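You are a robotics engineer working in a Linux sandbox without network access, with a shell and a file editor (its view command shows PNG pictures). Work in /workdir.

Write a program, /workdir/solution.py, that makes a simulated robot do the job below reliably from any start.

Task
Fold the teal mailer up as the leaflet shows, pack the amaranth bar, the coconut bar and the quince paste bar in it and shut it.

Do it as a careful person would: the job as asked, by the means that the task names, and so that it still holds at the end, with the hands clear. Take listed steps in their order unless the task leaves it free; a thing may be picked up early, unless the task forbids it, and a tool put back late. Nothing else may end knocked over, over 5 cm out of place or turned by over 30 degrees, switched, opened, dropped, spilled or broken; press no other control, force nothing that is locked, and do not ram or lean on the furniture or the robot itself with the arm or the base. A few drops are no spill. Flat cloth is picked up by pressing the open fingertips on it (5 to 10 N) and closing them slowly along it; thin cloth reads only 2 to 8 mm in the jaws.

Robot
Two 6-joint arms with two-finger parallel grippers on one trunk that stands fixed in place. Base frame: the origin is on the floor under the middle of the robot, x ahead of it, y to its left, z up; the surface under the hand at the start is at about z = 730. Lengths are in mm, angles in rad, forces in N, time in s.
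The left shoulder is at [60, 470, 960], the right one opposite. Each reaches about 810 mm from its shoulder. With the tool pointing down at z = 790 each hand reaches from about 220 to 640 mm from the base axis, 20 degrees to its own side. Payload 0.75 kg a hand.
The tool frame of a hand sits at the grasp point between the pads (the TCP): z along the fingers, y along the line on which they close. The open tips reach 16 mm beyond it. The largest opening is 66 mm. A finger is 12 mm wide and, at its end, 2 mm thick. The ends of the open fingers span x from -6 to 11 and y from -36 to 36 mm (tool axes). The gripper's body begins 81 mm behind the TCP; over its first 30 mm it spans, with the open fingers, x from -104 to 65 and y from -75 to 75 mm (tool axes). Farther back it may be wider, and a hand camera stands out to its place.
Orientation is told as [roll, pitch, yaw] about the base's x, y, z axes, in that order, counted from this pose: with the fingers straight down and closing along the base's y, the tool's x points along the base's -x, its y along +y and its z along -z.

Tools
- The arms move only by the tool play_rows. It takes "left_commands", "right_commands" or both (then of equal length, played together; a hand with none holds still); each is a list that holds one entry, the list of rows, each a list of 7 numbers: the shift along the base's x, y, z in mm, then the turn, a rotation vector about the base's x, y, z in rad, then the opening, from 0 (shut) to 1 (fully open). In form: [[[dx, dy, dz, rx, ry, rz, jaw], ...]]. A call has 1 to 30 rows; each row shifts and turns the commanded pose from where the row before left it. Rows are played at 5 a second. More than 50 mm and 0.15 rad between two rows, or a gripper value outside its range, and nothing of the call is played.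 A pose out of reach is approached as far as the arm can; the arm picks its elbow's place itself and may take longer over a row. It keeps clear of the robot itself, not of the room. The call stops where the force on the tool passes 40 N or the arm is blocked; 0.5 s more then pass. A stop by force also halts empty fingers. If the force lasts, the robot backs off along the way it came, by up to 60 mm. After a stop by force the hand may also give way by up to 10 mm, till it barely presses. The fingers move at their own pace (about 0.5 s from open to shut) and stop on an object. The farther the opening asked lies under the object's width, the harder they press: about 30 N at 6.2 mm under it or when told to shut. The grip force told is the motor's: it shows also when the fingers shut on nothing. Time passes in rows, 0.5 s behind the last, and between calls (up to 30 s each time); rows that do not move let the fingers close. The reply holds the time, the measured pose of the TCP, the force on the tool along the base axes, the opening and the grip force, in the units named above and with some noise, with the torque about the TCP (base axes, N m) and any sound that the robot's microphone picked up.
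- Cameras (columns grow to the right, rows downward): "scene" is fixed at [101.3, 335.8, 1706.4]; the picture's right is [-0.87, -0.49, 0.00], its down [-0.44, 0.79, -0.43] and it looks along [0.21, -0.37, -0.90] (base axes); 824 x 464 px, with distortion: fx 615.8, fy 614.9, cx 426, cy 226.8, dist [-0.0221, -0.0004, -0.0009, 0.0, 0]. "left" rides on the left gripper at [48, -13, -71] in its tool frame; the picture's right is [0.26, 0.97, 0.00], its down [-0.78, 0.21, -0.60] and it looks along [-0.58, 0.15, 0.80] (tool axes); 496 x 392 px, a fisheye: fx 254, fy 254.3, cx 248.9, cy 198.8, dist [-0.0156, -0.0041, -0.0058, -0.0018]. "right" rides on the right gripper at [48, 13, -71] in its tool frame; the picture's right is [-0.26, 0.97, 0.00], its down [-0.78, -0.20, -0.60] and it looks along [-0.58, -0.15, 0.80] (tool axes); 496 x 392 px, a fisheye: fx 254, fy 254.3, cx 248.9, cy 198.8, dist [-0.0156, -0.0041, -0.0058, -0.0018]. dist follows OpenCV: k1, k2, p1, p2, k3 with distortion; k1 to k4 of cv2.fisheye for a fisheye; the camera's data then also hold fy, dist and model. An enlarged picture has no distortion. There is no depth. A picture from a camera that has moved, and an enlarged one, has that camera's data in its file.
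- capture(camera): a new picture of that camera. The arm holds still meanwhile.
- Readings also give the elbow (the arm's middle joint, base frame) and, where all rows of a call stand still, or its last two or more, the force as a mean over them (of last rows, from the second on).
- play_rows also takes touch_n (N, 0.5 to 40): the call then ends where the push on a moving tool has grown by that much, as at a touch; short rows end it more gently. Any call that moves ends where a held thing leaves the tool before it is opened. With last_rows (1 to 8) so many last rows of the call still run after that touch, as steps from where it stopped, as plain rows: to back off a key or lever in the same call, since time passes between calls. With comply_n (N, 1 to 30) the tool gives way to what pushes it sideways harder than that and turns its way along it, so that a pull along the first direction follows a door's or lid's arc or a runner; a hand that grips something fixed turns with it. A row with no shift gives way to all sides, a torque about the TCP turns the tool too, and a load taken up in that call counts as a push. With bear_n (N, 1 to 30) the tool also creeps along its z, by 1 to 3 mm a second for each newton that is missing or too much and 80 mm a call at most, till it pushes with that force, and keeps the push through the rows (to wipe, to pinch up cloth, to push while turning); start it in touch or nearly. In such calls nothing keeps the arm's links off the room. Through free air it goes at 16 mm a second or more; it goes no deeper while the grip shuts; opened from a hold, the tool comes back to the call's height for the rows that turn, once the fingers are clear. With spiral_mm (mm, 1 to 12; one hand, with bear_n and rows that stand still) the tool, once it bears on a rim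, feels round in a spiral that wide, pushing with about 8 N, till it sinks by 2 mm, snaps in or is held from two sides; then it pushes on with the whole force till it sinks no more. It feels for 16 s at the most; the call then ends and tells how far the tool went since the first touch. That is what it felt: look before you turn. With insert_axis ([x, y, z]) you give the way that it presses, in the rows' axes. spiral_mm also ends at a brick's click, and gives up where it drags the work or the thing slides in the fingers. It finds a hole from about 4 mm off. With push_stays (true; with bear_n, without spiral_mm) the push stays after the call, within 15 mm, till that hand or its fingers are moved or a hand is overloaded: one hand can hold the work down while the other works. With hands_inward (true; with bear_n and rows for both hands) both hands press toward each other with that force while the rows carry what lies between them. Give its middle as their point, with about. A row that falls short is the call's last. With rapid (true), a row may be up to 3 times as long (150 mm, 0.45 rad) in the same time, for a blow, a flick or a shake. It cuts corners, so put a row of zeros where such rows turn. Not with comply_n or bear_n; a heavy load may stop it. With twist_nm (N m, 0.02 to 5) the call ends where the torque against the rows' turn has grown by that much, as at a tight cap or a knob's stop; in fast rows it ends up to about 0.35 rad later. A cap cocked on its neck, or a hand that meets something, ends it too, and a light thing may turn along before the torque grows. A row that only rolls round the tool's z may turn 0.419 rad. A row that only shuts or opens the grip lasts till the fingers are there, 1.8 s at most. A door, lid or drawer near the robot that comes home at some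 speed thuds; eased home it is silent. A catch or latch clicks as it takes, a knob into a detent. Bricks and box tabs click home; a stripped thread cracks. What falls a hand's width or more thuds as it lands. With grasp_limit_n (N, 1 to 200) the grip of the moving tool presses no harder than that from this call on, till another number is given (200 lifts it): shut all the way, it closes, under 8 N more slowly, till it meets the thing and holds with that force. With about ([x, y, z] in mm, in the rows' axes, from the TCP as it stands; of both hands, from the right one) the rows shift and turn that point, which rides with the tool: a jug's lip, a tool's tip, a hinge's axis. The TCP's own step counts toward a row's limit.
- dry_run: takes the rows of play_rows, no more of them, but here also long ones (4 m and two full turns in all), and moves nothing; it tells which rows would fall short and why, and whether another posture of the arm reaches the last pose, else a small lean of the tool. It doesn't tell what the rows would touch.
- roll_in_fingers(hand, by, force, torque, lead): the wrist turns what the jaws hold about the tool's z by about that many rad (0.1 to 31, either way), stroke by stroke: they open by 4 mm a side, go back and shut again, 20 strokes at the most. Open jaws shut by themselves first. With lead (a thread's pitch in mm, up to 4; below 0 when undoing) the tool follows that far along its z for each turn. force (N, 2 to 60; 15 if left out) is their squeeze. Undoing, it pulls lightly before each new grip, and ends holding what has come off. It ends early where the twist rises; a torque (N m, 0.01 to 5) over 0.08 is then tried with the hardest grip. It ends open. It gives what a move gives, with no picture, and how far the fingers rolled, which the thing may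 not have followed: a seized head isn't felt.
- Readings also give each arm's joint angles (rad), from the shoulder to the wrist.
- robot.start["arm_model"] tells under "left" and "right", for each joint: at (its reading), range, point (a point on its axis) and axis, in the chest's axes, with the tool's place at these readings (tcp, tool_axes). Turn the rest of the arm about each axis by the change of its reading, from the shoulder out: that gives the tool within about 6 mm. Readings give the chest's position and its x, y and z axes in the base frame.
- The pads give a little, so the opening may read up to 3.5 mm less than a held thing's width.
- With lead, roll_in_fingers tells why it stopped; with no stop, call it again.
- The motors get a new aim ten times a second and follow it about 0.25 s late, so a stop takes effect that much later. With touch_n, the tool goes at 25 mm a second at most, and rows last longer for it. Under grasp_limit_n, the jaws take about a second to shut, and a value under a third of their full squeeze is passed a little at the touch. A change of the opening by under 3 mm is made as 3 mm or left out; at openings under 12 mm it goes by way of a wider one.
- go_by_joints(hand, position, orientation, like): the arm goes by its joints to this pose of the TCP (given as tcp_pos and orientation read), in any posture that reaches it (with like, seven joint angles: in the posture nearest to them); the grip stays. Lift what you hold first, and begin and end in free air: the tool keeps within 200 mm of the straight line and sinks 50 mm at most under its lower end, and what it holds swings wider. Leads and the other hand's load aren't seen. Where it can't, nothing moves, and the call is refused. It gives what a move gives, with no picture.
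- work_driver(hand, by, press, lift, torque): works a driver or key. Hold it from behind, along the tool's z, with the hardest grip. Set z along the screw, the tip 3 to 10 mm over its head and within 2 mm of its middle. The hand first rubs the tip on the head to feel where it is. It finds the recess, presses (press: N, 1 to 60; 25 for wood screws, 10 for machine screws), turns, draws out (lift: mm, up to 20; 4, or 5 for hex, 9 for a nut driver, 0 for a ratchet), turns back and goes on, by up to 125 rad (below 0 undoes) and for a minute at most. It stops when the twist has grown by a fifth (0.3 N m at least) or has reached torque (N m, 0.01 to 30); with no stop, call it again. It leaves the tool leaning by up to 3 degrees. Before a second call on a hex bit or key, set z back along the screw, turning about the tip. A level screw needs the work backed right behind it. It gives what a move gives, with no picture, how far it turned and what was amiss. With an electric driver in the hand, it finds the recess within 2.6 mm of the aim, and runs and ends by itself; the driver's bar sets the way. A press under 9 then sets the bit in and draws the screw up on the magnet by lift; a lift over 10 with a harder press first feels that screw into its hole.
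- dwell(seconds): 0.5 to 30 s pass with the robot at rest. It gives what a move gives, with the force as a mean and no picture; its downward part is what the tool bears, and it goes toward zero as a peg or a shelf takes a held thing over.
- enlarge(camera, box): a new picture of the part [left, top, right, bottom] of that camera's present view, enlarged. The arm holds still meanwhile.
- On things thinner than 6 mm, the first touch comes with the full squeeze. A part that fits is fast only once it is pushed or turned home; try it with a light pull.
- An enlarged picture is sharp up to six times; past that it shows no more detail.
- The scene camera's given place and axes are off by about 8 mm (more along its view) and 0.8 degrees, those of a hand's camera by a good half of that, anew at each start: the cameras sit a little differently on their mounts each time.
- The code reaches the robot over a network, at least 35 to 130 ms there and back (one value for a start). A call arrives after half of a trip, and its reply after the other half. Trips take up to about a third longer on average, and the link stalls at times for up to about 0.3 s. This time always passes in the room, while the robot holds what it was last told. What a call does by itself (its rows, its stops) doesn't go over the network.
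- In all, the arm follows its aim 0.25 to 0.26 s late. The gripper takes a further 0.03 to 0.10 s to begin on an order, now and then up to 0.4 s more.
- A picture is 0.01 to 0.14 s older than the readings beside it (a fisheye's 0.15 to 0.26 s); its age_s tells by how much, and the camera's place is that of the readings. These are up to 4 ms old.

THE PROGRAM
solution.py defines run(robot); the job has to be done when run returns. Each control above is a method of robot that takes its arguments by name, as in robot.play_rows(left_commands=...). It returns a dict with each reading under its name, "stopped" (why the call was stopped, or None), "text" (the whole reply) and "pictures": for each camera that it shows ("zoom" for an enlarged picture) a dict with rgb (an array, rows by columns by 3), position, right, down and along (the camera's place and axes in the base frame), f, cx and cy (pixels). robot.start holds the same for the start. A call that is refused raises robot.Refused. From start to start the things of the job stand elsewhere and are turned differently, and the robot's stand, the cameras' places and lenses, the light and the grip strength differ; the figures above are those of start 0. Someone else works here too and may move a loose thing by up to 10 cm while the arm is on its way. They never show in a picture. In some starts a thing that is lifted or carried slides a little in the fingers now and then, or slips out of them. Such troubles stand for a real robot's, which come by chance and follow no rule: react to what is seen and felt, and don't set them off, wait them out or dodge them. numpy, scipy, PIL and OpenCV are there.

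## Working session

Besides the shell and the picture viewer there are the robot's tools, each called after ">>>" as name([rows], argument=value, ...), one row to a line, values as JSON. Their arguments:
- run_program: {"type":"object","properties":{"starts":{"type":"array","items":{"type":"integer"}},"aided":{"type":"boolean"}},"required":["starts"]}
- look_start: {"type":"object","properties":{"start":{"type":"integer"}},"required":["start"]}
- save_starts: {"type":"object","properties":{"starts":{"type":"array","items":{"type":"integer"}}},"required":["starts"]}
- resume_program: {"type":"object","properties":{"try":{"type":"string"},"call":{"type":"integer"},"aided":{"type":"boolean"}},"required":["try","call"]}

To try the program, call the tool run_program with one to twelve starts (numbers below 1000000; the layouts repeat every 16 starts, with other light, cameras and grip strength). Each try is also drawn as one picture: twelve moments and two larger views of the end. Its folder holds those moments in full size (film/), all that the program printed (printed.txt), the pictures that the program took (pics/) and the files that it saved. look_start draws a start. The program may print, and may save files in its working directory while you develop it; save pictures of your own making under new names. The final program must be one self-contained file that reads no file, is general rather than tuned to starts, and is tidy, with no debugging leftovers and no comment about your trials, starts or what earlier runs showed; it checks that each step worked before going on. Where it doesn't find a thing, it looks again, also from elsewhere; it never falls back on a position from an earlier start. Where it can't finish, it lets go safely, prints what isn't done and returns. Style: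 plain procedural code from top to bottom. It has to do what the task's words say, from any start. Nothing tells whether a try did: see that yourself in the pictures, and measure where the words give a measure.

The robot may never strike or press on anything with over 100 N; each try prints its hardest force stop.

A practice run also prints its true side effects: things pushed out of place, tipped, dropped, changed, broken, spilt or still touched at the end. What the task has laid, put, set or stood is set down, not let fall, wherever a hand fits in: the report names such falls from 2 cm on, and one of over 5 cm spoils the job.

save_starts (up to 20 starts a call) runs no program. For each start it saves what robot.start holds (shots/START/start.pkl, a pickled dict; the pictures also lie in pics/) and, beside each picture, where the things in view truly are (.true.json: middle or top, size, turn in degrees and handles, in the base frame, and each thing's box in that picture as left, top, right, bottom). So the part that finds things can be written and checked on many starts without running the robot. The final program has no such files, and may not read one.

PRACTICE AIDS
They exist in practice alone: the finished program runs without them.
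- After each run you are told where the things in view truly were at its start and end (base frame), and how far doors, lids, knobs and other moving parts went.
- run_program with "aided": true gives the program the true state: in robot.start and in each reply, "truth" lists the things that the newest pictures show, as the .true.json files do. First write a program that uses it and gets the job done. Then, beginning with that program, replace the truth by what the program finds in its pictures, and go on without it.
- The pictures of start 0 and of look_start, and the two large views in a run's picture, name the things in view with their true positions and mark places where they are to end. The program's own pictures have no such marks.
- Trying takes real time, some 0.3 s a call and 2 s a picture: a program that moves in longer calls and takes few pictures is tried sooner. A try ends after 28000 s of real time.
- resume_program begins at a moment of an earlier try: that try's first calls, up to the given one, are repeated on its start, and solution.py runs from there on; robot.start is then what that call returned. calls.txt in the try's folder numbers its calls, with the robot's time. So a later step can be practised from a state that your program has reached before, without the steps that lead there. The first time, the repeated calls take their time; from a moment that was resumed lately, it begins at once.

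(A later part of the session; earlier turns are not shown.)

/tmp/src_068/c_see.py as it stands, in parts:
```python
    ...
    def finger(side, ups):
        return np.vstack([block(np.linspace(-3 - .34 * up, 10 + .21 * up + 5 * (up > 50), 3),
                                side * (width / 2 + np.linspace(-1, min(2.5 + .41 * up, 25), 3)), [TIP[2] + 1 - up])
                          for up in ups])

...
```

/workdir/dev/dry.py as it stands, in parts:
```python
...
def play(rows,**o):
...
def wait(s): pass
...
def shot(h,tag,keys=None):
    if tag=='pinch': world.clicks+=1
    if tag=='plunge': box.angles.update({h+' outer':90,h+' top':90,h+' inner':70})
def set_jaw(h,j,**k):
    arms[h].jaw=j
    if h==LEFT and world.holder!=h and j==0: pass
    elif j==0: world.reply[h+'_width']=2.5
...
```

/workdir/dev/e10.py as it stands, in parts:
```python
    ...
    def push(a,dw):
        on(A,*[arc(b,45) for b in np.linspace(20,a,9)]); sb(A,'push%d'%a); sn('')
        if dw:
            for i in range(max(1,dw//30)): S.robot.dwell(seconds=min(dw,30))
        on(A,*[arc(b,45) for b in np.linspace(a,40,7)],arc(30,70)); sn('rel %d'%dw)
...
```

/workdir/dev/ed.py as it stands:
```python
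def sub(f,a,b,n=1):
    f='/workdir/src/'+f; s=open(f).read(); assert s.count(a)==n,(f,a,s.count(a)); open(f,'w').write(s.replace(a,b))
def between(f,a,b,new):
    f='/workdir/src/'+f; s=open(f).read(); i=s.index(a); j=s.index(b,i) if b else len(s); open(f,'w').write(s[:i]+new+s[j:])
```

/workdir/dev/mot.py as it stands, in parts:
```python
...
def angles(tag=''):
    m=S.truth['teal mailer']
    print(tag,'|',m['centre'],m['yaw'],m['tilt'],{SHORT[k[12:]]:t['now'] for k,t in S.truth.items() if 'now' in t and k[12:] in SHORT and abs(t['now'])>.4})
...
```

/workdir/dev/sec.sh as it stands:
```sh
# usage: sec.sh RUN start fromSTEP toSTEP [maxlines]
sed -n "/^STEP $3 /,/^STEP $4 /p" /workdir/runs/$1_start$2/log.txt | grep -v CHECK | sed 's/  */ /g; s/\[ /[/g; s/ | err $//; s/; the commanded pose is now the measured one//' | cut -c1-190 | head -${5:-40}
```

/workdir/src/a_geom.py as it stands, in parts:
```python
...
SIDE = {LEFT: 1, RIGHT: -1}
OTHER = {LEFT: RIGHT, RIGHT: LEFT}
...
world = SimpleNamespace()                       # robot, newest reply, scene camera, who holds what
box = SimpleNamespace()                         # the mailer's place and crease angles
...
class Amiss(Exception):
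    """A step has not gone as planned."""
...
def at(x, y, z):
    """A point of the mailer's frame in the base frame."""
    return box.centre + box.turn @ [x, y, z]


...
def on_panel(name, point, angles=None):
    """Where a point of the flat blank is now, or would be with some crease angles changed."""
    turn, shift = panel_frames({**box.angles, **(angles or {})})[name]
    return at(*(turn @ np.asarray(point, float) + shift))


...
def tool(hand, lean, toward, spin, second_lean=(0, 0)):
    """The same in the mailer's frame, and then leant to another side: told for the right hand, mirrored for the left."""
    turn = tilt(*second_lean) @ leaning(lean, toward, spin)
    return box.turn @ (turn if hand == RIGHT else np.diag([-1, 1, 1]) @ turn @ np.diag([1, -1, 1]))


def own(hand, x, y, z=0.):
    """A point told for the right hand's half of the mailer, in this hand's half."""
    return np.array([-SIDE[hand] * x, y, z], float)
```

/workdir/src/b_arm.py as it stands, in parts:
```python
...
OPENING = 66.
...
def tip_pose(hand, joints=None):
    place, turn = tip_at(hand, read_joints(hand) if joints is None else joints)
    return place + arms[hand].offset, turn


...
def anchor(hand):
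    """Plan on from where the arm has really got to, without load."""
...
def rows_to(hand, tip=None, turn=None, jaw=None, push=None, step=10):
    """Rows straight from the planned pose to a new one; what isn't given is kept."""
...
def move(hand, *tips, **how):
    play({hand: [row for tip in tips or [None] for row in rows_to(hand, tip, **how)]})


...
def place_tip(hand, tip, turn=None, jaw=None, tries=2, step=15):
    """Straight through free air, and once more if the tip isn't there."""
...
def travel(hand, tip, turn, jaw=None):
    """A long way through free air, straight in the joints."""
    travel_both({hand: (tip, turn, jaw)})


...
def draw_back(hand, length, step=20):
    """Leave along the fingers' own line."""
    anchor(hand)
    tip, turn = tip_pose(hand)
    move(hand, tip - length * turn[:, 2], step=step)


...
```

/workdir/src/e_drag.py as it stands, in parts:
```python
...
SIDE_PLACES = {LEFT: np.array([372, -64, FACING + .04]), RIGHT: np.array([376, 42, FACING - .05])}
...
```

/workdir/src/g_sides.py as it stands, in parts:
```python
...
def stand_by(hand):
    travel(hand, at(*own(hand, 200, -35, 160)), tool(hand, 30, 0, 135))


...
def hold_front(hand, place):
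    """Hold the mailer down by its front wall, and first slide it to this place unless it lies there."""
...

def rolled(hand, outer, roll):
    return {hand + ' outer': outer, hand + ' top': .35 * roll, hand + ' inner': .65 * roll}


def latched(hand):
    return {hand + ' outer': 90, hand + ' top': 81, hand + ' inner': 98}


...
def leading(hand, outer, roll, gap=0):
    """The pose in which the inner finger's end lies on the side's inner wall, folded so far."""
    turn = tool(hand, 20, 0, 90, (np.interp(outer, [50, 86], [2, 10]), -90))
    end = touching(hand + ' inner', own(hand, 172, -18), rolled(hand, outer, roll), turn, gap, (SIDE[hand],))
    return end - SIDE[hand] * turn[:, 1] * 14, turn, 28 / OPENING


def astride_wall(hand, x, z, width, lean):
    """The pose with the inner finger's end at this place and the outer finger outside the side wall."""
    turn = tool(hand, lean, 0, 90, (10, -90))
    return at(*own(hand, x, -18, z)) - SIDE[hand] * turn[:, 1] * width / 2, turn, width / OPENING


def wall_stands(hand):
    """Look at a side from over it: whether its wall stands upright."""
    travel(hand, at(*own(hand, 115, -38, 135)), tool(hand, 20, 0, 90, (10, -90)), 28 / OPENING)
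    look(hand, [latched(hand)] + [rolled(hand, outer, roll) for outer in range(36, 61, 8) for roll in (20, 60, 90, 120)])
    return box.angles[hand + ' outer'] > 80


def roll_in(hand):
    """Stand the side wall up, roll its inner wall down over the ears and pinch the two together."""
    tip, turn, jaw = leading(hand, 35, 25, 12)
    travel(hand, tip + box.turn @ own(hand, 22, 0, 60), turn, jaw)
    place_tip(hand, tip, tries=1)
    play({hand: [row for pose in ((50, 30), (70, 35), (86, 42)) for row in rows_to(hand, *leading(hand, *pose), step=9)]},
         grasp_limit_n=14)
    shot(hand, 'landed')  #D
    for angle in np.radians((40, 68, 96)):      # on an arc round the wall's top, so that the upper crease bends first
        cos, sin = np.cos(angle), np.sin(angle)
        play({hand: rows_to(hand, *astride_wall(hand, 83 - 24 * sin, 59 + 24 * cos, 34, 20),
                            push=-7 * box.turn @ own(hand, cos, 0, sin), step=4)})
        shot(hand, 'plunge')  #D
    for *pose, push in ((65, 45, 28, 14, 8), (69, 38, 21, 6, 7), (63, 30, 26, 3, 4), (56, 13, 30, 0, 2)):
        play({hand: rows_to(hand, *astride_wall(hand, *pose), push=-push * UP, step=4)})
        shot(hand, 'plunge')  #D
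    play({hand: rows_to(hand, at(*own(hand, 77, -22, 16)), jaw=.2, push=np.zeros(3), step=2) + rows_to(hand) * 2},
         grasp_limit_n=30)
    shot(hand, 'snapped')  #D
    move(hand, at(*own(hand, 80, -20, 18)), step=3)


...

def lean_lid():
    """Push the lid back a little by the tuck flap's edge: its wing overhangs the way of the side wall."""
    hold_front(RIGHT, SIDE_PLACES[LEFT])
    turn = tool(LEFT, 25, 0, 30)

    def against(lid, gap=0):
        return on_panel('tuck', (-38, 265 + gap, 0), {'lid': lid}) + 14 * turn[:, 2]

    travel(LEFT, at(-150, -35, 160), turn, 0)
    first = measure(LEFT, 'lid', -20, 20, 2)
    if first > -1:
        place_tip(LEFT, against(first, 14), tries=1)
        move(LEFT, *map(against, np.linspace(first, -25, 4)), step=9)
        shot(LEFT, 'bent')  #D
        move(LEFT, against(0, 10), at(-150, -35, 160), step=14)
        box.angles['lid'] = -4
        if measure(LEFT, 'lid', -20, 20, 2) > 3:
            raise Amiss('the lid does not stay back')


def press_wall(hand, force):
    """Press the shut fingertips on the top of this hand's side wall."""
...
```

```bash
cd /workdir; sh dev/sec.sh 071 105 19 23 80 | cut -c1-180 | head -70; grep -iE 'someone|moved' runs/071_start86/*.txt | head
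```

```text
STEP 19 pack the first bar
[478 t=1005] look l 92 0.95 [6 -4 0] (377,-32,-90,t0) lid=-45
[478 t=1005] saw coc 0 true [642, 89, 754] -63 t0
[485 t=1016] saw ama [515. 127. -3.] 90 1.3 true [509, 130, 738] 90 t0
[492 t=1024] ama gripped true [510, 129, 738] 90 t0 tip [515. 126. 734.] w 34.3 g 6.9 (377,-32,-90,t0) 
[498 t=1035] ama down true [373, -31, 741] 91 t0 tip [378. -36. 735.] w 34.4 g 7.0 (377,-32,-90,t0) 
[501 t=1039] ama left true [372, -30, 741] 91 t0 tip [376. -4. 816.] w 44.3 g 0.0 (375,-30,-88,t0) 
[503 t=1040] look l 135 0.97 [0 -1 1] (375,-30,-88,t0)
[503 t=1040] saw ama [379. -34. 2.] 92 1.34 true [372, -30, 741] 91 t0
STEP 20 pack the second bar
[507 t=1045] look l 137 0.98 [2 0 1] (375,-30,-88,t0)
[514 t=1056] saw coc [646. 86. 14.] 117 1.24 true [642, 89, 754] -63 t0
[521 t=1066] coc gripped true [641, 88, 754] -63 t0 tip [647. 84. 755.] w 32.2 g 6.1 (375,-30,-88,t0) 
[526 t=1071] coc down true [608, 126, 750] -46 t15 tip [616. 121. 747.] w 31.9 g 5.5 (375,-30,-88,t0) 
[529 t=1075] coc left true [607, 127, 750] -44 t15 tip [567. 157. 808.] w 39.7 g 0.1 (375,-30,-88,t0) 
[543 t=1102] saw coc [607. 128. 21.] 138 0.95 true [607, 127, 750] -44 t15
[550 t=1112] coc gripped true [607, 127, 750] -44 t15 tip [609. 126. 756.] w 0.0 g 22.8 (375,-30,-88,t0) 
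[550 t=1112] AMISS pack the second bar | the coconut bar is not in the fingers | at ['pack_bar', 'take_next_bar', 'take_bar']
[561 t=1136] look l 140 0.96 [0 -2 1] (375,-30,-88,t0)
[561 t=1136] saw coc 0 true [607, 127, 750] -44 t15
[561 t=1136] saw ama [379. -33. -0.] 92 1.36 true [372, -30, 741] 91 t0
[576 t=1165] saw coc [608. 128. 23.] 138 0.94 true [607, 127, 750] -44 t15
[583 t=1176] coc gripped true [607, 127, 750] -44 t15 tip [610. 126. 757.] w 0.0 g 19.2 (375,-30,-88,t0) 
[583 t=1176] AMISS pack the second bar | the coconut bar is not in the fingers | at ['pack_bar', 'take_next_bar', 'take_bar']
[593 t=1199] look l 129 0.98 [0 -1 1] (375,-30,-88,t0)
[593 t=1199] saw coc 0 true [607, 127, 750] -44 t15
[593 t=1199] saw ama [378. -33. 1.] 91 1.36 true [372, -30, 741] 91 t0
[608 t=1228] saw coc [607. 127. 23.] 140 0.96 true [607, 127, 750] -44 t15
[615 t=1239] coc gripped true [607, 127, 750] -44 t15 tip [606. 123. 755.] w 0.0 g 19.1 (375,-30,-88,t0) 
[615 t=1239] AMISS pack the second bar | the coconut bar is not in the fingers | at ['pack_bar', 'take_next_bar', 'take_bar']
[625 t=1261] look l 136 0.97 [0 -2 1] (375,-30,-88,t0)
[625 t=1261] saw coc 0 true [607, 127, 750] -44 t15
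[625 t=1261] saw ama [379. -34. 1.] 92 1.35 true [372, -30, 741] 91 t0
[640 t=1290] saw coc [609. 126. 23.] 139 0.98 true [607, 127, 750] -44 t15
[647 t=1300] coc gripped true [614, 135, 749] -42 t14 tip [604. 125. 754.] w 0.0 g 21.9 (375,-30,-88,t0) 
[647 t=1300] AMISS pack the second bar | the coconut bar is not in the fingers | at ['pack_bar', 'take_next_bar', 'take_bar']
[657 t=1322] look l 129 0.98 [1 0 1] (375,-30,-88,t0)
[657 t=1322] saw coc 0 true [614, 135, 749] -42 t14
[657 t=1322] saw ama [378. -33. 1.] 92 1.36 true [372, -30, 741] 91 t0
[672 t=1350] saw coc [616. 135. 22.] 140 0.9 true [614, 135, 749] -42 t14
[679 t=1361] coc gripped true [614, 135, 749] -42 t14 tip [614. 135. 753.] w 0.0 g 25.7 (375,-30,-88,t0) 
[679 t=1361] AMISS pack the second bar | the coconut bar is not in the fingers | at ['pack_bar', 'take_next_bar', 'take_bar']
FAILED 20
runs/071_start86/log.txt:survey moved px 0.02
```

```bash
cd /workdir; sh dev/sec.sh 071 91 22 23 50 | cut -c1-200; for s in 82 83 84 86 91 93 94 95 156; do echo "== $s"; sh dev/sec.sh 071 $s 16 19 60 | grep -E 'wing' | cut -c1-150; sh dev/sec.sh 071 $s 22 23 60 | grep -A1 -E 'tipped' | cut -c1-150 | head -2; done
```

```text
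STEP 22 shut the lid
[594 t=1182] look l 152 0.93 [1 -1 1] (382,-29,-89,t0)
[599 t=1189] look r 92 0.94 [2 3 0] (382,-29,-89,t0)
[602 t=1198] tipped Linner=86 Ltop=94 Lwing=84 lid=29 (351,-21,-110,t0) tip [50 -10 89] miss [2 8 5] F [1 6 3] w 0.0
[605 t=1201] look r 13 0.09 [2 3 -2] (351,-21,-111,t0) back=91 lid=6 | err Linner=12 Ltop=-12 lid=12 tuck=-7
[605 t=1201] look r 42 0.18 [8 36 16] (351,-21,-111,t0) | err Linner=12 Ltop=-12 back=-6 lid=9
[605 t=1201] look r 51 0.28 [1 30 0] (351,-21,-111,t0) | err Linner=12 Ltop=-12 front=24 tuck=-6
[605 t=1201] AMISS shut the lid | the right camera does not see the mailer as it should lie | at ['shut_lid', 'tip_lid', 'measure']
[616 t=1242] look r 55 0.82 [3 10 -1] (351,-20,-111,t0) | err Linner=12 Ltop=-12 back=-5 lid=15 tuck=-37
[628 t=1259] look l 114 0.73 [-3 7 1] (371,-38,-91,t0) | err Linner=12 Ltop=-12 lid=8 tuck=-36
[628 t=1259] look l 117 0.75 [-3 7 0] (371,-38,-91,t0) | err Linner=12 Ltop=-12 lid=8 tuck=-36
[628 t=1259] look l 184 0.96 [-3 8 1] (371,-38,-91,t0) | err Linner=12 Ltop=-12
[632 t=1269] look r 128 0.84 [3 2 0] (370,-38,-90,t0) | err Linner=12 Ltop=-12
[635 t=1276] tipped Lwing=88 lid=51 (345,-31,-107,t0) tip [47 -15 86] miss [-1 6 4] F [0 3 4] w 0.0
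[638 t=1280] look r 7 0.05 [3 -2 0] (345,-31,-107,t0) lid=11 | err Linner=14 Ltop=-14 back=-6 lid=15
[638 t=1280] look r 57 0.37 [-14 41 -11] (345,-31,-107,t0) | err Linner=14 Ltop=-14 lid=11
[638 t=1280] look r 53 0.31 [-2 30 -5] (345,-31,-107,t0) | err Linner=14 Ltop=-14 back=23 front=24 Rwing=-14 lid=-21 tuck=5
[638 t=1280] AMISS shut the lid | the right camera does not see the mailer as it should lie | at ['shut_lid', 'tip_lid', 'measure']
[649 t=1320] look r 50 0.79 [4 0 -1] (345,-31,-107,t0) | err Linner=14 Ltop=-14 back=-8 lid=18 tuck=-47
[661 t=1337] look l 93 0.68 [-4 3 0] (377,-39,-90,t0) lid=9 | err Linner=14 Ltop=-14 back=-8 lid=15 tuck=-46
[661 t=1337] look l 94 0.69 [-4 2 -2] (377,-39,-90,t0) | err Linner=14 Ltop=-14 back=-9 lid=16 tuck=-46
[661 t=1337] look l 154 0.91 [-4 3 2] (377,-39,-90,t0) | err Linner=14 Ltop=-14
[666 t=1348] look r 115 0.79 [2 1 1] (377,-39,-90,t0) | err Linner=13 Ltop=-14
[669 t=1355] tipped lid=71 (377,-39,-90,t0) tip [47 -17 86] miss [-1 3 3] F [0 3 3] w 0.0
[672 t=1358] look r 187 0.94 [0 1 0] (377,-39,-90,t0) lid=32 | err Linner=13 Ltop=-14
[675 t=1364] look r 110 0.92 [-2 0 1] (377,-39,-90,t0) | err Linner=13 Ltop=-14
[678 t=1369] lid, lag [2. 1. -1.] lid=40 tuck=88 (377,-39,-90,t0) tip [8 -11 118] miss [-2 -1 1] F [-3 4 0] w 43.9
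[680 t=1371] lid, lag [2. 1. -1.] lid=46 tuck=102 (377,-39,-90,t0) tip [8 -14 111] miss [-3 -1 2] F [-4 2 0] w 38.4
[682 t=1373] lid, lag [1. 2. -2.] lid=50 tuck=113 (377,-39,-90,t0) tip [9 -16 105] miss [-4 -3 3] F [-3 2 1] w 33.3
[684 t=1376] lid, lag [1. 1. -2.] lid=58 tuck=113 (377,-39,-90,t0) tip [9 -21 95] miss [-4 -3 4] F [-5 1 1] w 33.2
[686 t=1377] lid, lag [1. 1. 1.] lid=66 tuck=114 (377,-39,-90,t0) tip [9 -25 82] miss [-4 -3 3] F [-1 -1 4] w 33.7
[688 t=1379] lid, lag [0. -0. 1.] lid=74 tuck=113 (377,-39,-90,t0) tip [10 -27 72] miss [-4 -3 2] F [-1 -2 3] w 33.8
[690 t=1382] lid, lag [-2. -6. -2.] lid=72 tuck=103 (377,-39,-90,t0) tip [12 -36 73] miss [-2 3 4] F [4 -2 2] w 58.7
[692 t=1383] lid, lag [-2. -3. 0.] lid=83 tuck=96 (377,-39,-90,t0) tip [12 -40 62] miss [-1 4 3] F [0 2 4] w 58.7
[694 t=1385] lid, lag [-0. -1. -0.] lid=90 tuck=90 (377,-39,-90,t0) tip [10 -43 55] miss [-1 4 4] F [0 2 5] w 58.7
[696 t=1386] down lid=91 tuck=88 (377,-39,-90,t0) tip [11 -44 53] miss [-1 2 2] F [-3 5 13] w 59.5
[701 t=1421] look r 245 0.99 [0 -2 2] (376,-39,-90,t0) | err Linner=13 Ltop=-14
END [704 t=1430] (376,-39,-90,t0) Linner=85 LFear=89 Ltop=95 Louter=90 Router=90 Rtop=85 RBear=89 RFear=89 back=91 Rinner=94 front=89 Rwing=97 LBear=90 Lwing=89 lid=91 tuck=88
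== 82
STEP 16 fold the right wing
[434 t=858] bent lid=-5 Rwing=162 (375,34,-90,t0) tip [40 41 97] miss [1 1 -2] F [4 -5 2] w 0.0
[438 t=877] look r 160 0.97 [1 -1 0] (375,35,-90,t1) lid=-2 Rwing=98 | err Rwing=-5
STEP 17 fold the left wing
[455 t=908] bent lid=-5 Lwing=150 (374,30,-90,t1) tip [-39 33 96] miss [0 -4 -3] F [-4 -5 2] w 0.0
[459 t=927] look l 150 0.96 [-6 -1 -1] (374,29,-90,t1) lid=-2 Lwing=90
[468 t=946] bent lid=-80 Lwing=94 (375,40,-89,t0) tip [-52 101 112] miss [1 -3 0] F [-2 -5 3] w 0.0
[472 t=956] look l 125 0.98 [-1 0 0] (375,39,-89,t1) lid=-47 Lwing=90
[609 t=1182] tipped Ltop=92 lid=69 Linner=88 (376,-35,-89,t0) tip [47 -16 85] miss [-1 2 1] F [-1 3 2] w 0.0
[612 t=1186] look r 203 0.97 [0 2 1] (376,-35,-89,t0) back=91 lid=30 | err Ltop=-11 Linner=10
== 83
STEP 16 fold the right wing
[393 t=806] bent Rwing=157 lid=-5 (376,46,-93,t1) tip [38 37 98] miss [-1 -1 -1] F [4 -4 2] w 0.0
[397 t=825] look r 123 0.96 [0 -2 1] (376,46,-93,t1) Rwing=95 lid=-2
STEP 17 fold the left wing
[414 t=855] bent lid=-5 Lwing=155 (378,39,-93,t1) tip [-39 34 97] miss [1 -1 -2] F [-2 -5 2] w 0.0
[418 t=874] look l 108 0.95 [-6 1 1] (378,38,-93,t1) lid=-2 Lwing=93
[424 t=889] bent lid=-81 Lwing=96 (378,37,-93,t0) tip [-49 105 111] miss [2 -2 0] F [-1 -6 3] w 0.0
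[428 t=899] look l 107 0.91 [-2 -1 1] (378,37,-93,t1) lid=-48 Lwing=93
[534 t=1082] tipped lid=68 Linner=90 Ltop=90 (380,-34,-89,t0) tip [47 -14 86] miss [-1 3 2] F [0 3 2] w 0.0
[537 t=1086] look r 185 0.96 [1 1 0] (379,-34,-89,t0) back=91 lid=29 | err Linner=8 Ltop=-9
== 84
STEP 16 fold the right wing
[432 t=858] bent lid=-5 Rwing=161 (372,42,-92,t0) tip [36 39 99] miss [-3 -1 0] F [4 -5 2] w 0.0
[436 t=878] look r 152 0.9 [2 -2 0] (372,42,-92,t0) lid=-3 Rwing=99 | err Rwing=-6
STEP 17 fold the left wing
[453 t=908] bent Lwing=117 lid=-18 (377,33,-95,t0) tip [-36 35 96] miss [3 -2 -3] F [-3 -6 3] w 0.0
[457 t=927] look l 157 0.79 [-8 -8 -1] (377,32,-95,t1) Lwing=68 | err Lwing=-13 lid=13
[460 t=932] look l 197 0.95 [0 1 -3] (377,32,-95,t1) lid=-6 | err Lwing=-13
[463 t=940] bent Lwing=157 lid=-8 (377,32,-94,t0) tip [-37 40 100] miss [2 -2 0] F [-3 -5 2] w 0.0
[467 t=959] look l 110 0.83 [-2 -2 -1] (377,32,-94,t0) Lwing=95
[476 t=978] bent Lwing=98 lid=-76 (372,40,-88,t0) tip [-47 97 115] miss [2 -3 1] F [-2 -5 4] w 0.0
[480 t=988] look l 113 0.91 [-3 1 -2] (372,40,-88,t1) Lwing=95 lid=-45
[587 t=1175] tipped lid=70 (375,-38,-90,t0) tip [47 -15 86] miss [-1 3 1] F [1 3 3] w 0.0
[590 t=1179] look r 185 0.92 [0 -1 2] (375,-38,-90,t0) back=91 lid=32
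== 86
STEP 16 fold the right wing
[392 t=787] bent lid=-5 Rwing=158 (372,48,-93,t0) tip [41 37 97] miss [2 -1 -2] F [5 -5 2] w 0.0
[396 t=806] look r 152 0.93 [0 -1 1] (372,48,-93,t1) lid=-3 Rwing=96
STEP 17 fold the left wing
[413 t=837] bent Lwing=156 lid=-5 (371,43,-92,t1) tip [-38 37 98] miss [1 0 -1] F [-4 -6 2] w 0.0
[417 t=856] look l 120 0.95 [-7 0 1] (371,41,-93,t1) Lwing=93 lid=-2
[628 t=1258] tipped lid=69 (382,-33,-90,t0) tip [48 -15 87] miss [0 2 3] F [0 3 3] w 0.0
[631 t=1262] look r 190 0.92 [-1 -1 2] (382,-33,-90,t0) back=91 lid=30
== 91
STEP 16 fold the right wing
[460 t=919] bent front=89 Rwing=160 lid=-6 (379,51,-92,t0) tip [36 39 99] miss [-3 0 0] F [4 -4 3] w 0.0
[464 t=938] look r 125 0.87 [0 -2 1] (379,51,-92,t0) Rwing=98 lid=-4
STEP 17 fold the left wing
[481 t=968] bent Lwing=156 lid=-6 (380,46,-93,t0) tip [-37 38 98] miss [2 0 -1] F [-3 -6 2] w 0.0
[485 t=987] look l 132 0.92 [-4 -3 0] (380,45,-93,t1) Lwing=94 lid=-4
[491 t=1003] bent back=86 Lwing=99 lid=-78 (380,44,-93,t0) tip [-45 103 115] miss [4 -2 3] F [-1 -6 3] w 0.0
[495 t=1013] look l 149 1.0 [-2 0 -1] (380,44,-93,t1) back=89 Lwing=94 lid=-46
[602 t=1198] tipped Linner=86 Ltop=94 Lwing=84 lid=29 (351,-21,-110,t0) tip [50 -10 89] miss [2 8 5] F [1 6 3] w 0.0
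[605 t=1201] look r 13 0.09 [2 3 -2] (351,-21,-111,t0) back=91 lid=6 | err Linner=12 Ltop=-12 lid=12 tuck=-7
== 93
STEP 16 fold the right wing
[439 t=874] bent lid=-5 Rwing=156 (369,50,-92,t0) tip [39 37 99] miss [0 -2 0] F [4 -5 2] w 0.0
[443 t=893] look r 144 0.94 [0 -2 1] (369,50,-92,t0) lid=-3 Rwing=95
STEP 17 fold the left wing
[460 t=923] bent lid=-5 Lwing=156 (370,46,-92,t1) tip [-39 36 97] miss [0 0 -2] F [-3 -5 1] w 0.0
[464 t=942] look l 147 0.91 [-4 -1 -1] (369,45,-92,t1) lid=-2 Lwing=93
[470 t=957] bent front=88 lid=-81 Lwing=94 (369,44,-92,t0) tip [-48 99 113] miss [1 -3 0] F [-2 -5 3] w 0.0
[474 t=967] look l 141 0.9 [-2 0 -2] (369,44,-92,t1) lid=-48 Lwing=93
[603 t=1175] tipped lid=68 (371,-28,-88,t0) tip [49 -13 87] miss [1 3 1] F [1 3 3] w 0.0
[606 t=1178] look r 206 1.0 [-1 0 0] (371,-28,-88,t0) back=91 lid=28
== 94
STEP 16 fold the right wing
[445 t=881] bent Rwing=160 lid=-6 (372,39,-89,t1) tip [39 39 98] miss [0 0 -1] F [4 -5 2] w 0.0
[449 t=900] look r 158 0.96 [2 -1 1] (371,40,-88,t1) Rwing=96 lid=-3
STEP 17 fold the left wing
[466 t=930] bent lid=-5 Lwing=154 (372,35,-88,t1) tip [-38 35 97] miss [1 -2 -2] F [-4 -4 1] w 0.0
[470 t=949] look l 120 0.95 [-6 -3 -1] (372,34,-89,t1) lid=-3 Lwing=92
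[476 t=964] bent lid=-81 Lwing=95 (372,34,-89,t0) tip [-48 101 113] miss [1 -3 1] F [-2 -7 2] w 0.0
[480 t=974] look l 148 0.92 [-1 0 -1] (372,34,-89,t1) lid=-48 Lwing=92
[589 t=1156] tipped Ltop=94 lid=70 Linner=86 (372,-32,-89,t0) tip [49 -16 85] miss [1 1 0] F [0 4 3] w 0.0
[592 t=1159] look r 201 0.96 [0 1 1] (372,-32,-89,t0) back=91 lid=30 | err Ltop=-13 Linner=12
== 95
STEP 16 fold the right wing
[406 t=796] bent lid=-5 Rwing=161 (374,45,-93,t0) tip [38 39 99] miss [-1 0 0] F [4 -5 2] w 0.0
[410 t=815] look r 132 0.99 [0 -1 1] (374,45,-93,t0) lid=-3 Rwing=98
STEP 17 fold the left wing
[427 t=845] bent lid=-5 Lwing=153 (374,40,-93,t1) tip [-39 35 96] miss [0 -2 -3] F [-3 -5 2] w 0.0
[431 t=864] look l 149 0.95 [-4 -3 1] (373,39,-93,t1) Lwing=92
[437 t=879] bent lid=-81 Lwing=95 (373,39,-94,t0) tip [-50 104 112] miss [1 -3 0] F [0 -7 4] w 0.0
[441 t=889] look l 151 0.99 [-1 -1 0] (373,39,-94,t1) lid=-48 Lwing=92
[570 t=1090] tipped lid=71 (375,-34,-88,t0) tip [49 -15 85] miss [1 2 0] F [-1 3 4] w 0.0
[573 t=1094] look r 199 0.99 [0 -2 1] (375,-34,-88,t0) back=91 lid=31
== 156
STEP 16 fold the right wing
[400 t=817] bent lid=-5 Rwing=161 (375,51,-92,t0) tip [38 38 99] miss [-1 -1 0] F [4 -4 1] w 0.0
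[404 t=836] look r 134 0.96 [0 0 1] (375,51,-92,t1) lid=-2 Rwing=98
STEP 17 fold the left wing
[421 t=867] bent Lwing=152 lid=-5 (375,46,-92,t0) tip [-39 37 98] miss [0 -1 -1] F [-3 -5 2] w 0.0
[425 t=886] look l 146 0.94 [-6 -3 0] (375,45,-92,t0) Lwing=92 lid=-2
[431 t=901] bent back=86 Lwing=94 lid=-82 (375,44,-92,t0) tip [-53 105 113] miss [1 -2 1] F [-2 -6 3] w 0.0
[435 t=911] look l 145 0.95 [-1 -1 0] (375,44,-92,t0) back=89 Lwing=92 lid=-49
[544 t=1099] tipped Linner=95 Ltop=84 lid=69 (378,-28,-89,t0) tip [48 -14 86] miss [0 3 1] F [0 2 3] w 0.0
[547 t=1102] look r 201 0.95 [0 0 2] (378,-28,-89,t0) back=91 lid=29
```

```bash
cd /workdir; cp -r src /tmp/src_071; cat > /tmp/e.py <<'EOF'
exec(open('/workdir/dev/ed.py').read())
sub('g_sides.py', "own(hand, 172, -18), rolled(hand, outer, roll)", "own(hand, 161, -18), rolled(hand, outer, roll)", 1)
between('g_sides.py', "def astride_wall(", "def astride_wall(", "") if False else None
s = open('/workdir/src/g_sides.py').read()
a, b = s.index("def roll_in(hand):"), s.index("def lean_lid():")
s = s[:a] + '''def bear_down(hand, pose, push):
    """Move on astride the side wall, pushing with this force (outward, upward)."""
    play({hand: rows_to(hand, *astride_wall(hand, *pose), push=box.turn @ own(hand, push[0], 0, push[1]), step=4)},
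         grasp_limit_n=14)
    shot(hand, 'plunge')  #D
    if tip_pose(hand)[0][2] > astride_wall(hand, *pose)[0][2] + 8:
        raise Amiss(f'the {hand} inner wall does not give')


def lead_over(hand):
    """Stand an open side up with the inner finger and lead it round the wall's top, so close that the upper crease bends first."""
    tip, turn, jaw = leading(hand, 35, 25, 12)
    travel(hand, tip + box.turn @ own(hand, 22, 0, 60), turn, jaw)
    place_tip(hand, tip, tries=1)
    play({hand: [row for pose in ((50, 30), (70, 35), (86, 42)) for row in rows_to(hand, *leading(hand, *pose), step=9)]})
    shot(hand, 'landed')  #D
    for angle, radius, force in ((40, 15, 9), (68, 17, 8), (96, 22, 7)):
        cos, sin = np.cos(np.radians(angle)), np.sin(np.radians(angle))
        bear_down(hand, (83 - radius * sin, 59 + radius * cos, 34, 20), (-force * cos, -force * sin))
    bear_down(hand, (65, 45, 28, 14), (0, -8))


def prop_up(hand):
    """Stand a side that is already rolled over up with the outer finger."""
    turn, name = tool(hand, 40, 0, 90, (10, -90)), hand + ' outer'

    def under(outer, gap=0):
        return on_panel(name, own(hand, 132, -18, -2.5 - gap), {name: outer}) + SIDE[hand] * turn[:, 1] * 28

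    first = min(box.angles[name], 50)
    travel(hand, under(first, 8) - 70 * turn[:, 2], turn, 56 / OPENING)
    place_tip(hand, under(first, 8), tries=1)
    move(hand, *map(under, np.linspace(first, 92, 5)), step=6)
    shot(hand, 'propped')  #D
    bear_down(hand, (61, 57, 27, 20), (-2, -3))
    bear_down(hand, (65, 45, 23, 14), (-2, -6))


def roll_in(hand):
    """Roll a side's inner wall down over the ears and pinch the two walls together till the tab clicks into the floor."""
    clicks = world.clicks
    if box.angles[hand + ' top'] + box.angles[hand + ' inner'] < 75:
        lead_over(hand)
    else:
        prop_up(hand)
    for *pose, force in ((69, 38, 21, 6, 7), (63, 30, 26, 3, 4), (56, 13, 30, 0, 2)):
        bear_down(hand, pose, (0, -force))
    play({hand: rows_to(hand, at(*own(hand, 77, -22, 16)), jaw=.2, push=np.zeros(3), step=2) + rows_to(hand) * 2},
         grasp_limit_n=30)
    shot(hand, 'snapped')  #D
    move(hand, at(*own(hand, 80, -20, 18)), step=3)
    for grip, outward, down, seconds in PINCHES:
        if world.clicks == clicks:
            set_jaw(hand, 0, grasp_limit_n=grip)
            move(hand, push=box.turn @ own(hand, outward, 0, -down))
            wait(seconds)
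            shot(hand, 'pinch', [hand + ' top'])  #D
    move(hand, push=np.zeros(3))
    set_jaw(hand, .4)
    box.angles.update(latched(hand) if world.clicks > clicks else rolled(hand, 50, 110))
    anchor(hand)
    move(hand, at(*own(hand, 80, -32, 75)), at(*own(hand, 110, -40, 120)), step=14)


def roll_side(hand):
    """Roll a side in; if its wall stands but no click was heard, press it home from above."""
    hold_front(OTHER[hand], SIDE_PLACES[hand])
    clicks = world.clicks
    for tries_left in (2, 1, 0):
        if wall_stands(hand):
            break
        if not tries_left:
            raise Amiss(f'the {hand} wall has sprung open')
        roll_in(hand)
    if world.clicks == clicks:
        press_wall(hand, 20)
        shot(hand, 'pressed', [hand + ' top'])  #D
        move(hand, push=np.zeros(3))
        draw_back(hand, 80)
    box.angles.update({**latched(hand), hand + ' front ear': 90, hand + ' back ear': 90, 'front': 88, 'back': 88})
    box.locked.update(name for name in box.angles if name.startswith(hand))
    stand_by(hand)


''' + s[b:]
s = s.replace('''def rolled(hand, outer, roll):''', '''# The stages of drawing an inner wall home: the grip, the pull outward and downward, and how long it lasts.
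PINCHES = [(14, 0, 22, 1), (14, 8, 27, 1), (20, 10, 27, 1), (20, 10, 27, 20)]


def rolled(hand, outer, roll):''')
open('/workdir/src/g_sides.py', 'w').write(s)
EOF
cat dev/ed.py; python3 /tmp/e.py; grep -n "PINCHES" -B3 src/g_sides.py | head -20; cat dev/dry.py | head -80
```

```text
def sub(f,a,b,n=1):
    f='/workdir/src/'+f; s=open(f).read(); assert s.count(a)==n,(f,a,s.count(a)); open(f,'w').write(s.replace(a,b))
def between(f,a,b,new):
    f='/workdir/src/'+f; s=open(f).read(); i=s.index(a); j=s.index(b,i) if b else len(s); open(f,'w').write(s[:i]+new+s[j:])
94-# ---------------------------------------------------------------- the side walls
95-
96-# The stages of drawing an inner wall home: the grip, the pull outward and downward, and how long it lasts.
97:PINCHES = [(14, 0, 22, 1), (14, 8, 27, 1), (20, 10, 27, 1), (20, 10, 27, 20)]
--
203-         grasp_limit_n=30)
204-    shot(hand, 'snapped')  #D
205-    move(hand, at(*own(hand, 80, -20, 18)), step=3)
206:    for grip, outward, down, seconds in PINCHES:
# offline walk through solution.py: reach, joint ranges and clearances (panels as in box.angles)
import os,sys,io,re
_d='/tmp/dry_start'+os.environ.get('S','15'); os.makedirs(_d,exist_ok=True); os.chdir(_d)
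exec(open('/workdir/solution.py').read())
_s=open('/workdir/dev/pl.py').read(); _g={'np':np,'SIDE':SIDE}
exec(_s[_s.index('def boxes'):_s.index('def _pp')],_g); exec(_s[_s.index('def hand_pts'):_s.index('def tcp')],_g)
_s=open('/workdir/dev/pl2.py').read(); _g.update(PANELS=PANELS,inside=inside,panel_frames=panel_frames); exec(_s[_s.index('def _pp():'):_s.index('def T(')],_g)
ROWS=[]; _row=row_to
def row_to(hand,joints,jaw,push):
    ROWS.append((hand,joints,jaw)); return _row(hand,joints,jaw,push)
def read_joints(h): return arms[h].joints
def read_pose(h): return forward(h,arms[h].joints)
def learn_leads(h): pass
def resync(h): pass
def play(rows,**o):
    P,L=_g['cloud'](box.angles); P=P@box.turn.T+box.centre
    for h in rows:
        R=[r for r in ROWS if r[0]==h]; b=f=(99,''); hh=fl=pl=99
        for _,q,jaw in R:
            tip,T=tip_pose(h,q); p=tip-T@TIP; Q=(P-p)@T; d=_g['body_d'](h,Q)-1.5; i,j=np.unravel_index(d.argmin(),d.shape)
            b=min(b,(round(d.min()),_g['BN'][j]+'/'+_g['NAMES'][L[i]])); d=np.minimum(_g['fing_d'](Q,jaw*66,1),_g['fing_d'](Q,jaw*66,-1))-1.5
            f=min(f,(round(d.min()),_g['NAMES'][L[d.argmin()]])); H=_g['hand_pts'](h,jaw*66)@T.T+p; fl=min(fl,round(H[:-48,2].min()-730)); pl=min(pl,round(np.maximum(H[:,0]-182,H[:,2]-836).min()))
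            o2=OTHER[h]; t2,T2=tip_pose(o2,arms[o2].joints); Q=(H-(t2-T2@TIP))@T2; w=arms[o2].jaw*66
            hh=min(hh,round(min(_g['body_d'](o2,Q).min(),_g['fing_d'](Q,w,1).min(),_g['fing_d'](Q,w,-1).min())))
        if not R: continue
        q=np.array([r[1] for r in R]); S=traceback.extract_stack(); who=f'L{S[1].lineno} '+'>'.join(fr.name for fr in S[2:-1] if fr.name not in('travel_both','<listcomp>'))
        OUT.setdefault((CUR,h,who),[]).append((b,f,hh,fl,pl,q[:,4].min(),q[:,1].max(),np.abs(q[:,[3,5]]).max()))
    ROWS.clear(); return True
def look(h,choices=()):
    if choices and "tuck" in choices[0] and "lid" in choices[0]: box.angles.update(lid=90,tuck=90)
def look_into_box(): travel(LEFT, at(-30, -22, 105), tool(LEFT, 18, 0, 0), 1)
def bar_in(*a): return None,0
def seek_bars(n): return {},[]
def saw_bar(*a): pass
def hand_camera(h): pass
_prise=prise
def prise(hand,creases,*a):
    _prise(hand,creases,*a); box.angles[creases[-1]]=13
def wait(s): pass
def note(*a): pass
def sb(*a): pass
def bar_shot(*a): pass
def checkpoint(n): pass
def shot(h,tag,keys=None):
    if tag=='pinch': world.clicks+=1
    if tag=='plunge': box.angles.update({h+' outer':90,h+' top':90,h+' inner':70})
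def set_jaw(h,j,**k):
    arms[h].jaw=j
    if h==LEFT and world.holder!=h and j==0: pass
    elif j==0: world.reply[h+'_width']=2.5
def slide_to(p,spots): box.centre=np.array([*p,731.5]); box.turn=about_z(FACING)
def survey(): pass
def holds_bar(): return True
def clear_work_zone(): pass
BARPOSE={'amaranth bar':np.array([480,130,1.5]),'coconut bar':np.array([440,200,0.]),'quince paste bar':np.array([610,130,2.4])}
def find_bars():
    travel(LEFT, np.array([440, 220, 990.]), leaning(0, 0, 90), 1); return {k:v for k,v in BARPOSE.items() if k not in world.packed},None
def sight_bar(name,pose,turn): travel(LEFT, grip_point(pose, turn, level_of(name)) - 90 * turn[:, 2], turn, 1); return pose,0
def command_outright(h,q): arms[h].joints=arms[h].aim=q; arms[h].command=forward(h,q); anchor(h)
class Fake: start={'clock':0,'text':'','stopped':None,'left_width':9,'right_width':9,'left_gripper_force':4,'pictures':{'scene':dict(right=[1,0,0],down=[0,1,0],along=[0,0,1],position=[0,0,0])}}; Refused=Exception; capture=lambda *a,**k:0
P0={k:globals()[k] for k in ('TUCK_PLACE','FRONT_PLACE','LID_PLACE','PACK_PLACE')}
OUT={}; _print=builtins.print
def lies_at(p,near,sq): return np.linalg.norm(p[:2]+OFF[:2]-box.centre[:2])<1
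def off_place(p): return np.append(p[:2]+OFF[:2]-box.centre[:2],0),p[2]+np.radians(OFF[2])-heading(box.turn)
def slide_to(p,spots): box.centre=np.array([*p[:2]+OFF[:2],731.5]); box.turn=about_z(p[2]+np.radians(OFF[2]))
for OFF in map(np.array,[(0,0,0)]+([] if '-1' in sys.argv else [(10,-8,4),(10,8,-4),(-10,8,4),(-10,-8,-4)])):
    begin(Fake())
    for i,(goal,step,*a) in list(enumerate(STEPS))[2:]:
        CUR=(i,goal); ROWS.clear()
        try: step(*a)
        except Amiss as e:
            _print('!!',i,goal,OFF,e,[f.name+':'+str(f.lineno) for f in traceback.extract_tb(e.__traceback__)][1:3]); break
only=[int(x) for x in sys.argv[1:] if x.isdigit()]
for (cur,h,who),v in sorted(OUT.items(),key=lambda kv:kv[0][0]):
    b,f=min(x[0] for x in v),min(x[1] for x in v); hh,fl,pl,q5=(min(x[k] for x in v) for k in (2,3,4,5)); q2,q46=(max(x[k] for x in v) for k in (6,7))
    bad=b[0]<8 or hh<12 or pl<8 or fl<20 or q5<.25 or q46>2.75 or (f[0]<5 and any(w in who for w in('travel','lift','stand','draw')))
    if cur[0] in only or (bad and not only): _print(cur[0],h[0],who,'body',b,'fing',f,'hand',hh,'low',fl,'plat',pl,'q2 %.2f q5 %.2f q46 %.1f'%(q2,q5,q46))
```

```bash
cd /workdir; cat dev/v2.py dev/v3.py dev/w2.py; cat dev/pic.py; grep -E 'gripped' runs/071_start8[2-4]/log.txt | cut -c1-120; sed -n 1,60p src/c_see.py
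```

```text
exec(open('/workdir/dev/v1.py').read().split("if __name__")[0])
def looked(*a): pass
for _f in ('d_track','e_drag','i_bars'): exec(open(f'/workdir/src/{_f}.py').read())
def rec(run,n):
    return next((r,p) for r,p in items(run) if r['n']==n)
exec(open('/workdir/dev/v2.py').read())
# usage: v3.py RUN:n ...   overlay of true angles after a pose fit
ims=[]
for a in sys.argv[1:]:
    run,n=a.split(':'); r,p=rec(run,int(n)); pic,cam,ang=load(r,p)
    tip=r['tips'].get(r['cam'],(r['box']['centre'],))[0]; piv=(tip-r['box']['centre'])@r['box']['turn']
    seen,a2,k,share=fit_outline(pic,cam,ang,(5,5,2.5,.015,.015,.03),{n:3 for n,v in ang.items() if abs(v)>3},pivot=piv)
    print(a,k,round(share,2)); ims.append(draw(pic,seen,a2))
out(ims,3)
exec(open('/workdir/dev/v2.py').read())
def test(run,n,pert={}):
    r,p=rec(run,n); pic,cam,ang=load(r,p); vars(box).update(r['box']); box.angles=dict(box.angles)
    for k,v in pert.items(): box.angles[k]=box.angles.get(k,0)+v
    tip=in_box(r['tips'][r['cam']][0]); s=f'{run}:{n} '
    for far,loose in ((0,0),(15,.1),(6,12),(4,8)):
        seen,angles=in_box_frame(r['pose']),box.angles
        if far: seen,angles=fit_outline(pic,seen,angles,(far,far,2,.005,.005,far/200),{k:loose for k in doubts()},reaches=(26,20,14),pivot=tip)[:2]
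        seen,angles,k,share=fit_outline(pic,seen,angles,(4,4,2,.012,.012,.025),doubts(),pivot=tip)
        s+=f'| {k} {share:.2f} '+' '.join(f'{q[:2]}{angles[q]-v:.0f}' for q,v in ang.items() if q in angles and abs(angles[q]-v)>4)
    print(s)
for run,n in (('067_start56',243),('067_start56',260),('067_start56',231),('067_start56',236),('067_start47',196),('067_start47',184),('067_start47',189),('067_start47',203),('067_start47',204)): test(run,n)
for run,n in (('067_start56',243),('067_start56',231),('067_start47',196)): test(run,n,{'lid':9})
# usage: pic.py RUN cols width n n n ...   (my call numbers)
import sys,glob,pickle
from PIL import Image, ImageDraw
run=sorted(glob.glob(f'/workdir/runs/{sys.argv[1]}*'))[-1]; cols=int(sys.argv[2]); w=int(sys.argv[3])
R=pickle.load(open(run+'/rec.pkl','rb')); P=sorted(glob.glob(run+'/pics/*.png'),key=lambda f:int(f.split('/')[-1].split('_')[0])); P=P[len(P)-len(R):]
M={r['n']:p for r,p in zip(R,P)}
fs=[(n,M[n]) for n in map(int,sys.argv[4:])]
ims=[Image.open(f).convert('RGB') for _,f in fs]; ims=[i.resize((w,round(i.height*w/i.width)),Image.LANCZOS) for i in ims]
h=max(i.height for i in ims); W=Image.new('RGB',(w*cols,h*((len(ims)+cols-1)//cols)))
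for k,(i,(n,f)) in enumerate(zip(ims,fs)):
    ImageDraw.Draw(i).text((3,3),f'{n} '+f.split('/')[-1][:-4],fill=(255,0,0),font_size=14); W.paste(i,(k%cols*w,k//cols*h))
W.save('/tmp/a.png'); print(W.size)
runs/071_start82/log.txt:[33 t=54]   ama gripped true [429, 137, 738] 8 t0 tip [433. 137. 730.] w 33.9 g 8.3 (337,-115,-
runs/071_start82/log.txt:[54 t=87]   coc gripped true [301, 151, 738] 9 t0 tip [304. 150. 732.] w 31.5 g 5.6 (337,-115,-
runs/071_start82/log.txt:[499 t=1013]   ama gripped true [536, 179, 738] -90 t0 tip [540. 180. 732.] w 33.9 g 7.7 (381,-
runs/071_start82/log.txt:[536 t=1069]   coc gripped true [445, 203, 738] 1 t0 tip [450. 203. 733.] w 31.5 g 7.2 (378,-37
runs/071_start82/log.txt:[565 t=1111]   qui gripped true [605, 141, 738] -95 t0 tip [608. 140. 737.] w 32.4 g 3.8 (378,-
runs/071_start82/log.txt:[586 t=1142]   qui gripped true [604, 145, 738] -15 t0 tip [606. 146. 732.] w 29.7 g 13.0 (378,
runs/071_start83/log.txt:[34 t=58]   coc gripped true [372, 143, 738] 134 t0 tip [374. 140. 733.] w 31.5 g 8.0 (348,-111
runs/071_start83/log.txt:[454 t=956]   ama gripped true [469, 162, 738] -83 t0 tip [470. 161. 733.] w 34.2 g 6.5 (382,-3
runs/071_start83/log.txt:[483 t=998]   coc gripped true [565, 152, 754] -158 t0 tip [567. 154. 754.] w 31.5 g 7.4 (381,-
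runs/071_start83/log.txt:[512 t=1042]   qui gripped true [568, 154, 738] 22 t0 tip [570. 154. 733.] w 29.8 g 3.8 (381,-3
runs/071_start84/log.txt:[33 t=53]   ama gripped true [438, 148, 738] -96 t0 tip [438. 151. 736.] w 33.8 g 8.2 (347,-99,
runs/071_start84/log.txt:[53 t=86]   coc gripped true [349, 192, 738] 164 t0 tip [350. 196. 731.] w 31.3 g 8.9 (347,-99,
runs/071_start84/log.txt:[506 t=1047]   coc gripped true [497, 132, 738] -180 t0 tip [498. 136. 732.] w 31.6 g 6.0 (376,
runs/071_start84/log.txt:[535 t=1092]   qui gripped true [604, 192, 738] -162 t0 tip [604. 197. 732.] w 29.4 g 5.6 (375,
runs/071_start84/log.txt:[564 t=1136]   ama gripped true [464, 202, 738] 0 t0 tip [466. 206. 733.] w 34.4 g 5.3 (375,-38

# ---------------------------------------------------------------- pictures

def project(picture, points, camera):
    """Pixels of points, for a camera pose (place, axes) given in the points' frame."""
    q = (np.atleast_2d(points) - camera[0]) @ camera[1]
    model, k = picture.get('model'), picture.get('dist')
    if model == 'fisheye':
        off = np.hypot(q[:, 0], q[:, 1]) + 1e-9
        angle = np.arctan2(off, q[:, 2])
        x, y = q[:, :2].T * angle * np.polyval([*k[3::-1], 1], angle ** 2) / off
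    else:
        x, y = q[:, :2].T / np.maximum(q[:, 2], 1e-3)
        if model is not None:
            r2 = np.minimum(x * x + y * y, 2)
            gain = 1 + r2 * (k[0] + r2 * (k[1] + r2 * k[4]))
            x, y = (x * gain + 2 * k[2] * x * y + k[3] * (r2 + 2 * x * x),
                    y * gain + k[2] * (r2 + 2 * y * y) + 2 * k[3] * x * y)
    return np.column_stack([picture['f'] * x + picture['cx'], picture.get('fy', picture['f']) * y + picture['cy']])


def told_camera(picture):
    axes = np.column_stack([picture['right'], picture['down'], picture['along']]).astype(float)
    u, _, v = np.linalg.svd(axes)
    return np.array(picture['position'], float), u @ v


def sample(image, pixels):
    """Values of a one-channel image at pixels of any shape; nan outside it."""
    flat = pixels.reshape(-1, pixels.shape[-2], 2).astype(np.float32)
    values = cv2.remap(image, flat[..., 0], flat[..., 1], cv2.INTER_LINEAR, borderValue=float('nan'))
    return values.reshape(pixels.shape[:-1])


def arm_parts(hand, tip, turn, joints, width):
    """Clouds of points whose hulls enclose an arm: the fingers, the hand's body, the forearm and the upper arm."""
    def block(xs, ys, zs):
        return np.array([(x, y, z) for x in xs for y in ys for z in zs], float)

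    def finger(side, ups):
        return np.vstack([block(np.linspace(-3 - .34 * up, 10 + .21 * up + 5 * (up > 50), 3),
                                side * (width / 2 + np.linspace(-1, min(2.5 + .41 * up, 25), 3)), [TIP[2] + 1 - up])
                          for up in ups])

    parts = [finger(side, ups) for side in (1, -1) for ups in ((0, 25, 50), (56, 70, 90))]
    body = [block((-25, 25), (-80, 80), (-100, -70)), block((-118, 68), (-32, 32), (-140, -68)),
            block((-38, 38), (-38, 38), (-205, -135))]
    ball = block(*[(-45, 45)] * 3)
    wrist, elbow = tip - turn @ (TIP + 200 * UP), shoulder(hand) + about_z(-SIDE[hand] * joints[0]) @ about_y(joints[1]) @ LINKS[1]
    return ([(part - TIP) @ turn.T + tip for part in parts + body]
            + [np.vstack([ball + wrist, ball + elbow]), np.vstack([ball + elbow, ball + shoulder(hand)])])


def prepare(picture, camera, hiding):
    """Add per pixel the amounts of teal and of warm colour, their shares of the brightness,
    and how far the view is free of the `hiding` clouds."""
    image = cv2.GaussianBlur(picture['rgb'].astype(np.float32), (0, 0), .6)
    grey = (image.min(2) > .8 * image.max(2)) & (image.min(2) > 70) & (image.max(2) < 235)
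    cast = np.median(image[grey], 0) if grey.sum() > 2000 else np.ones(3, np.float32)
    r, g, b = picture['channels'] = cv2.split(image * cast.mean() / cast)
```

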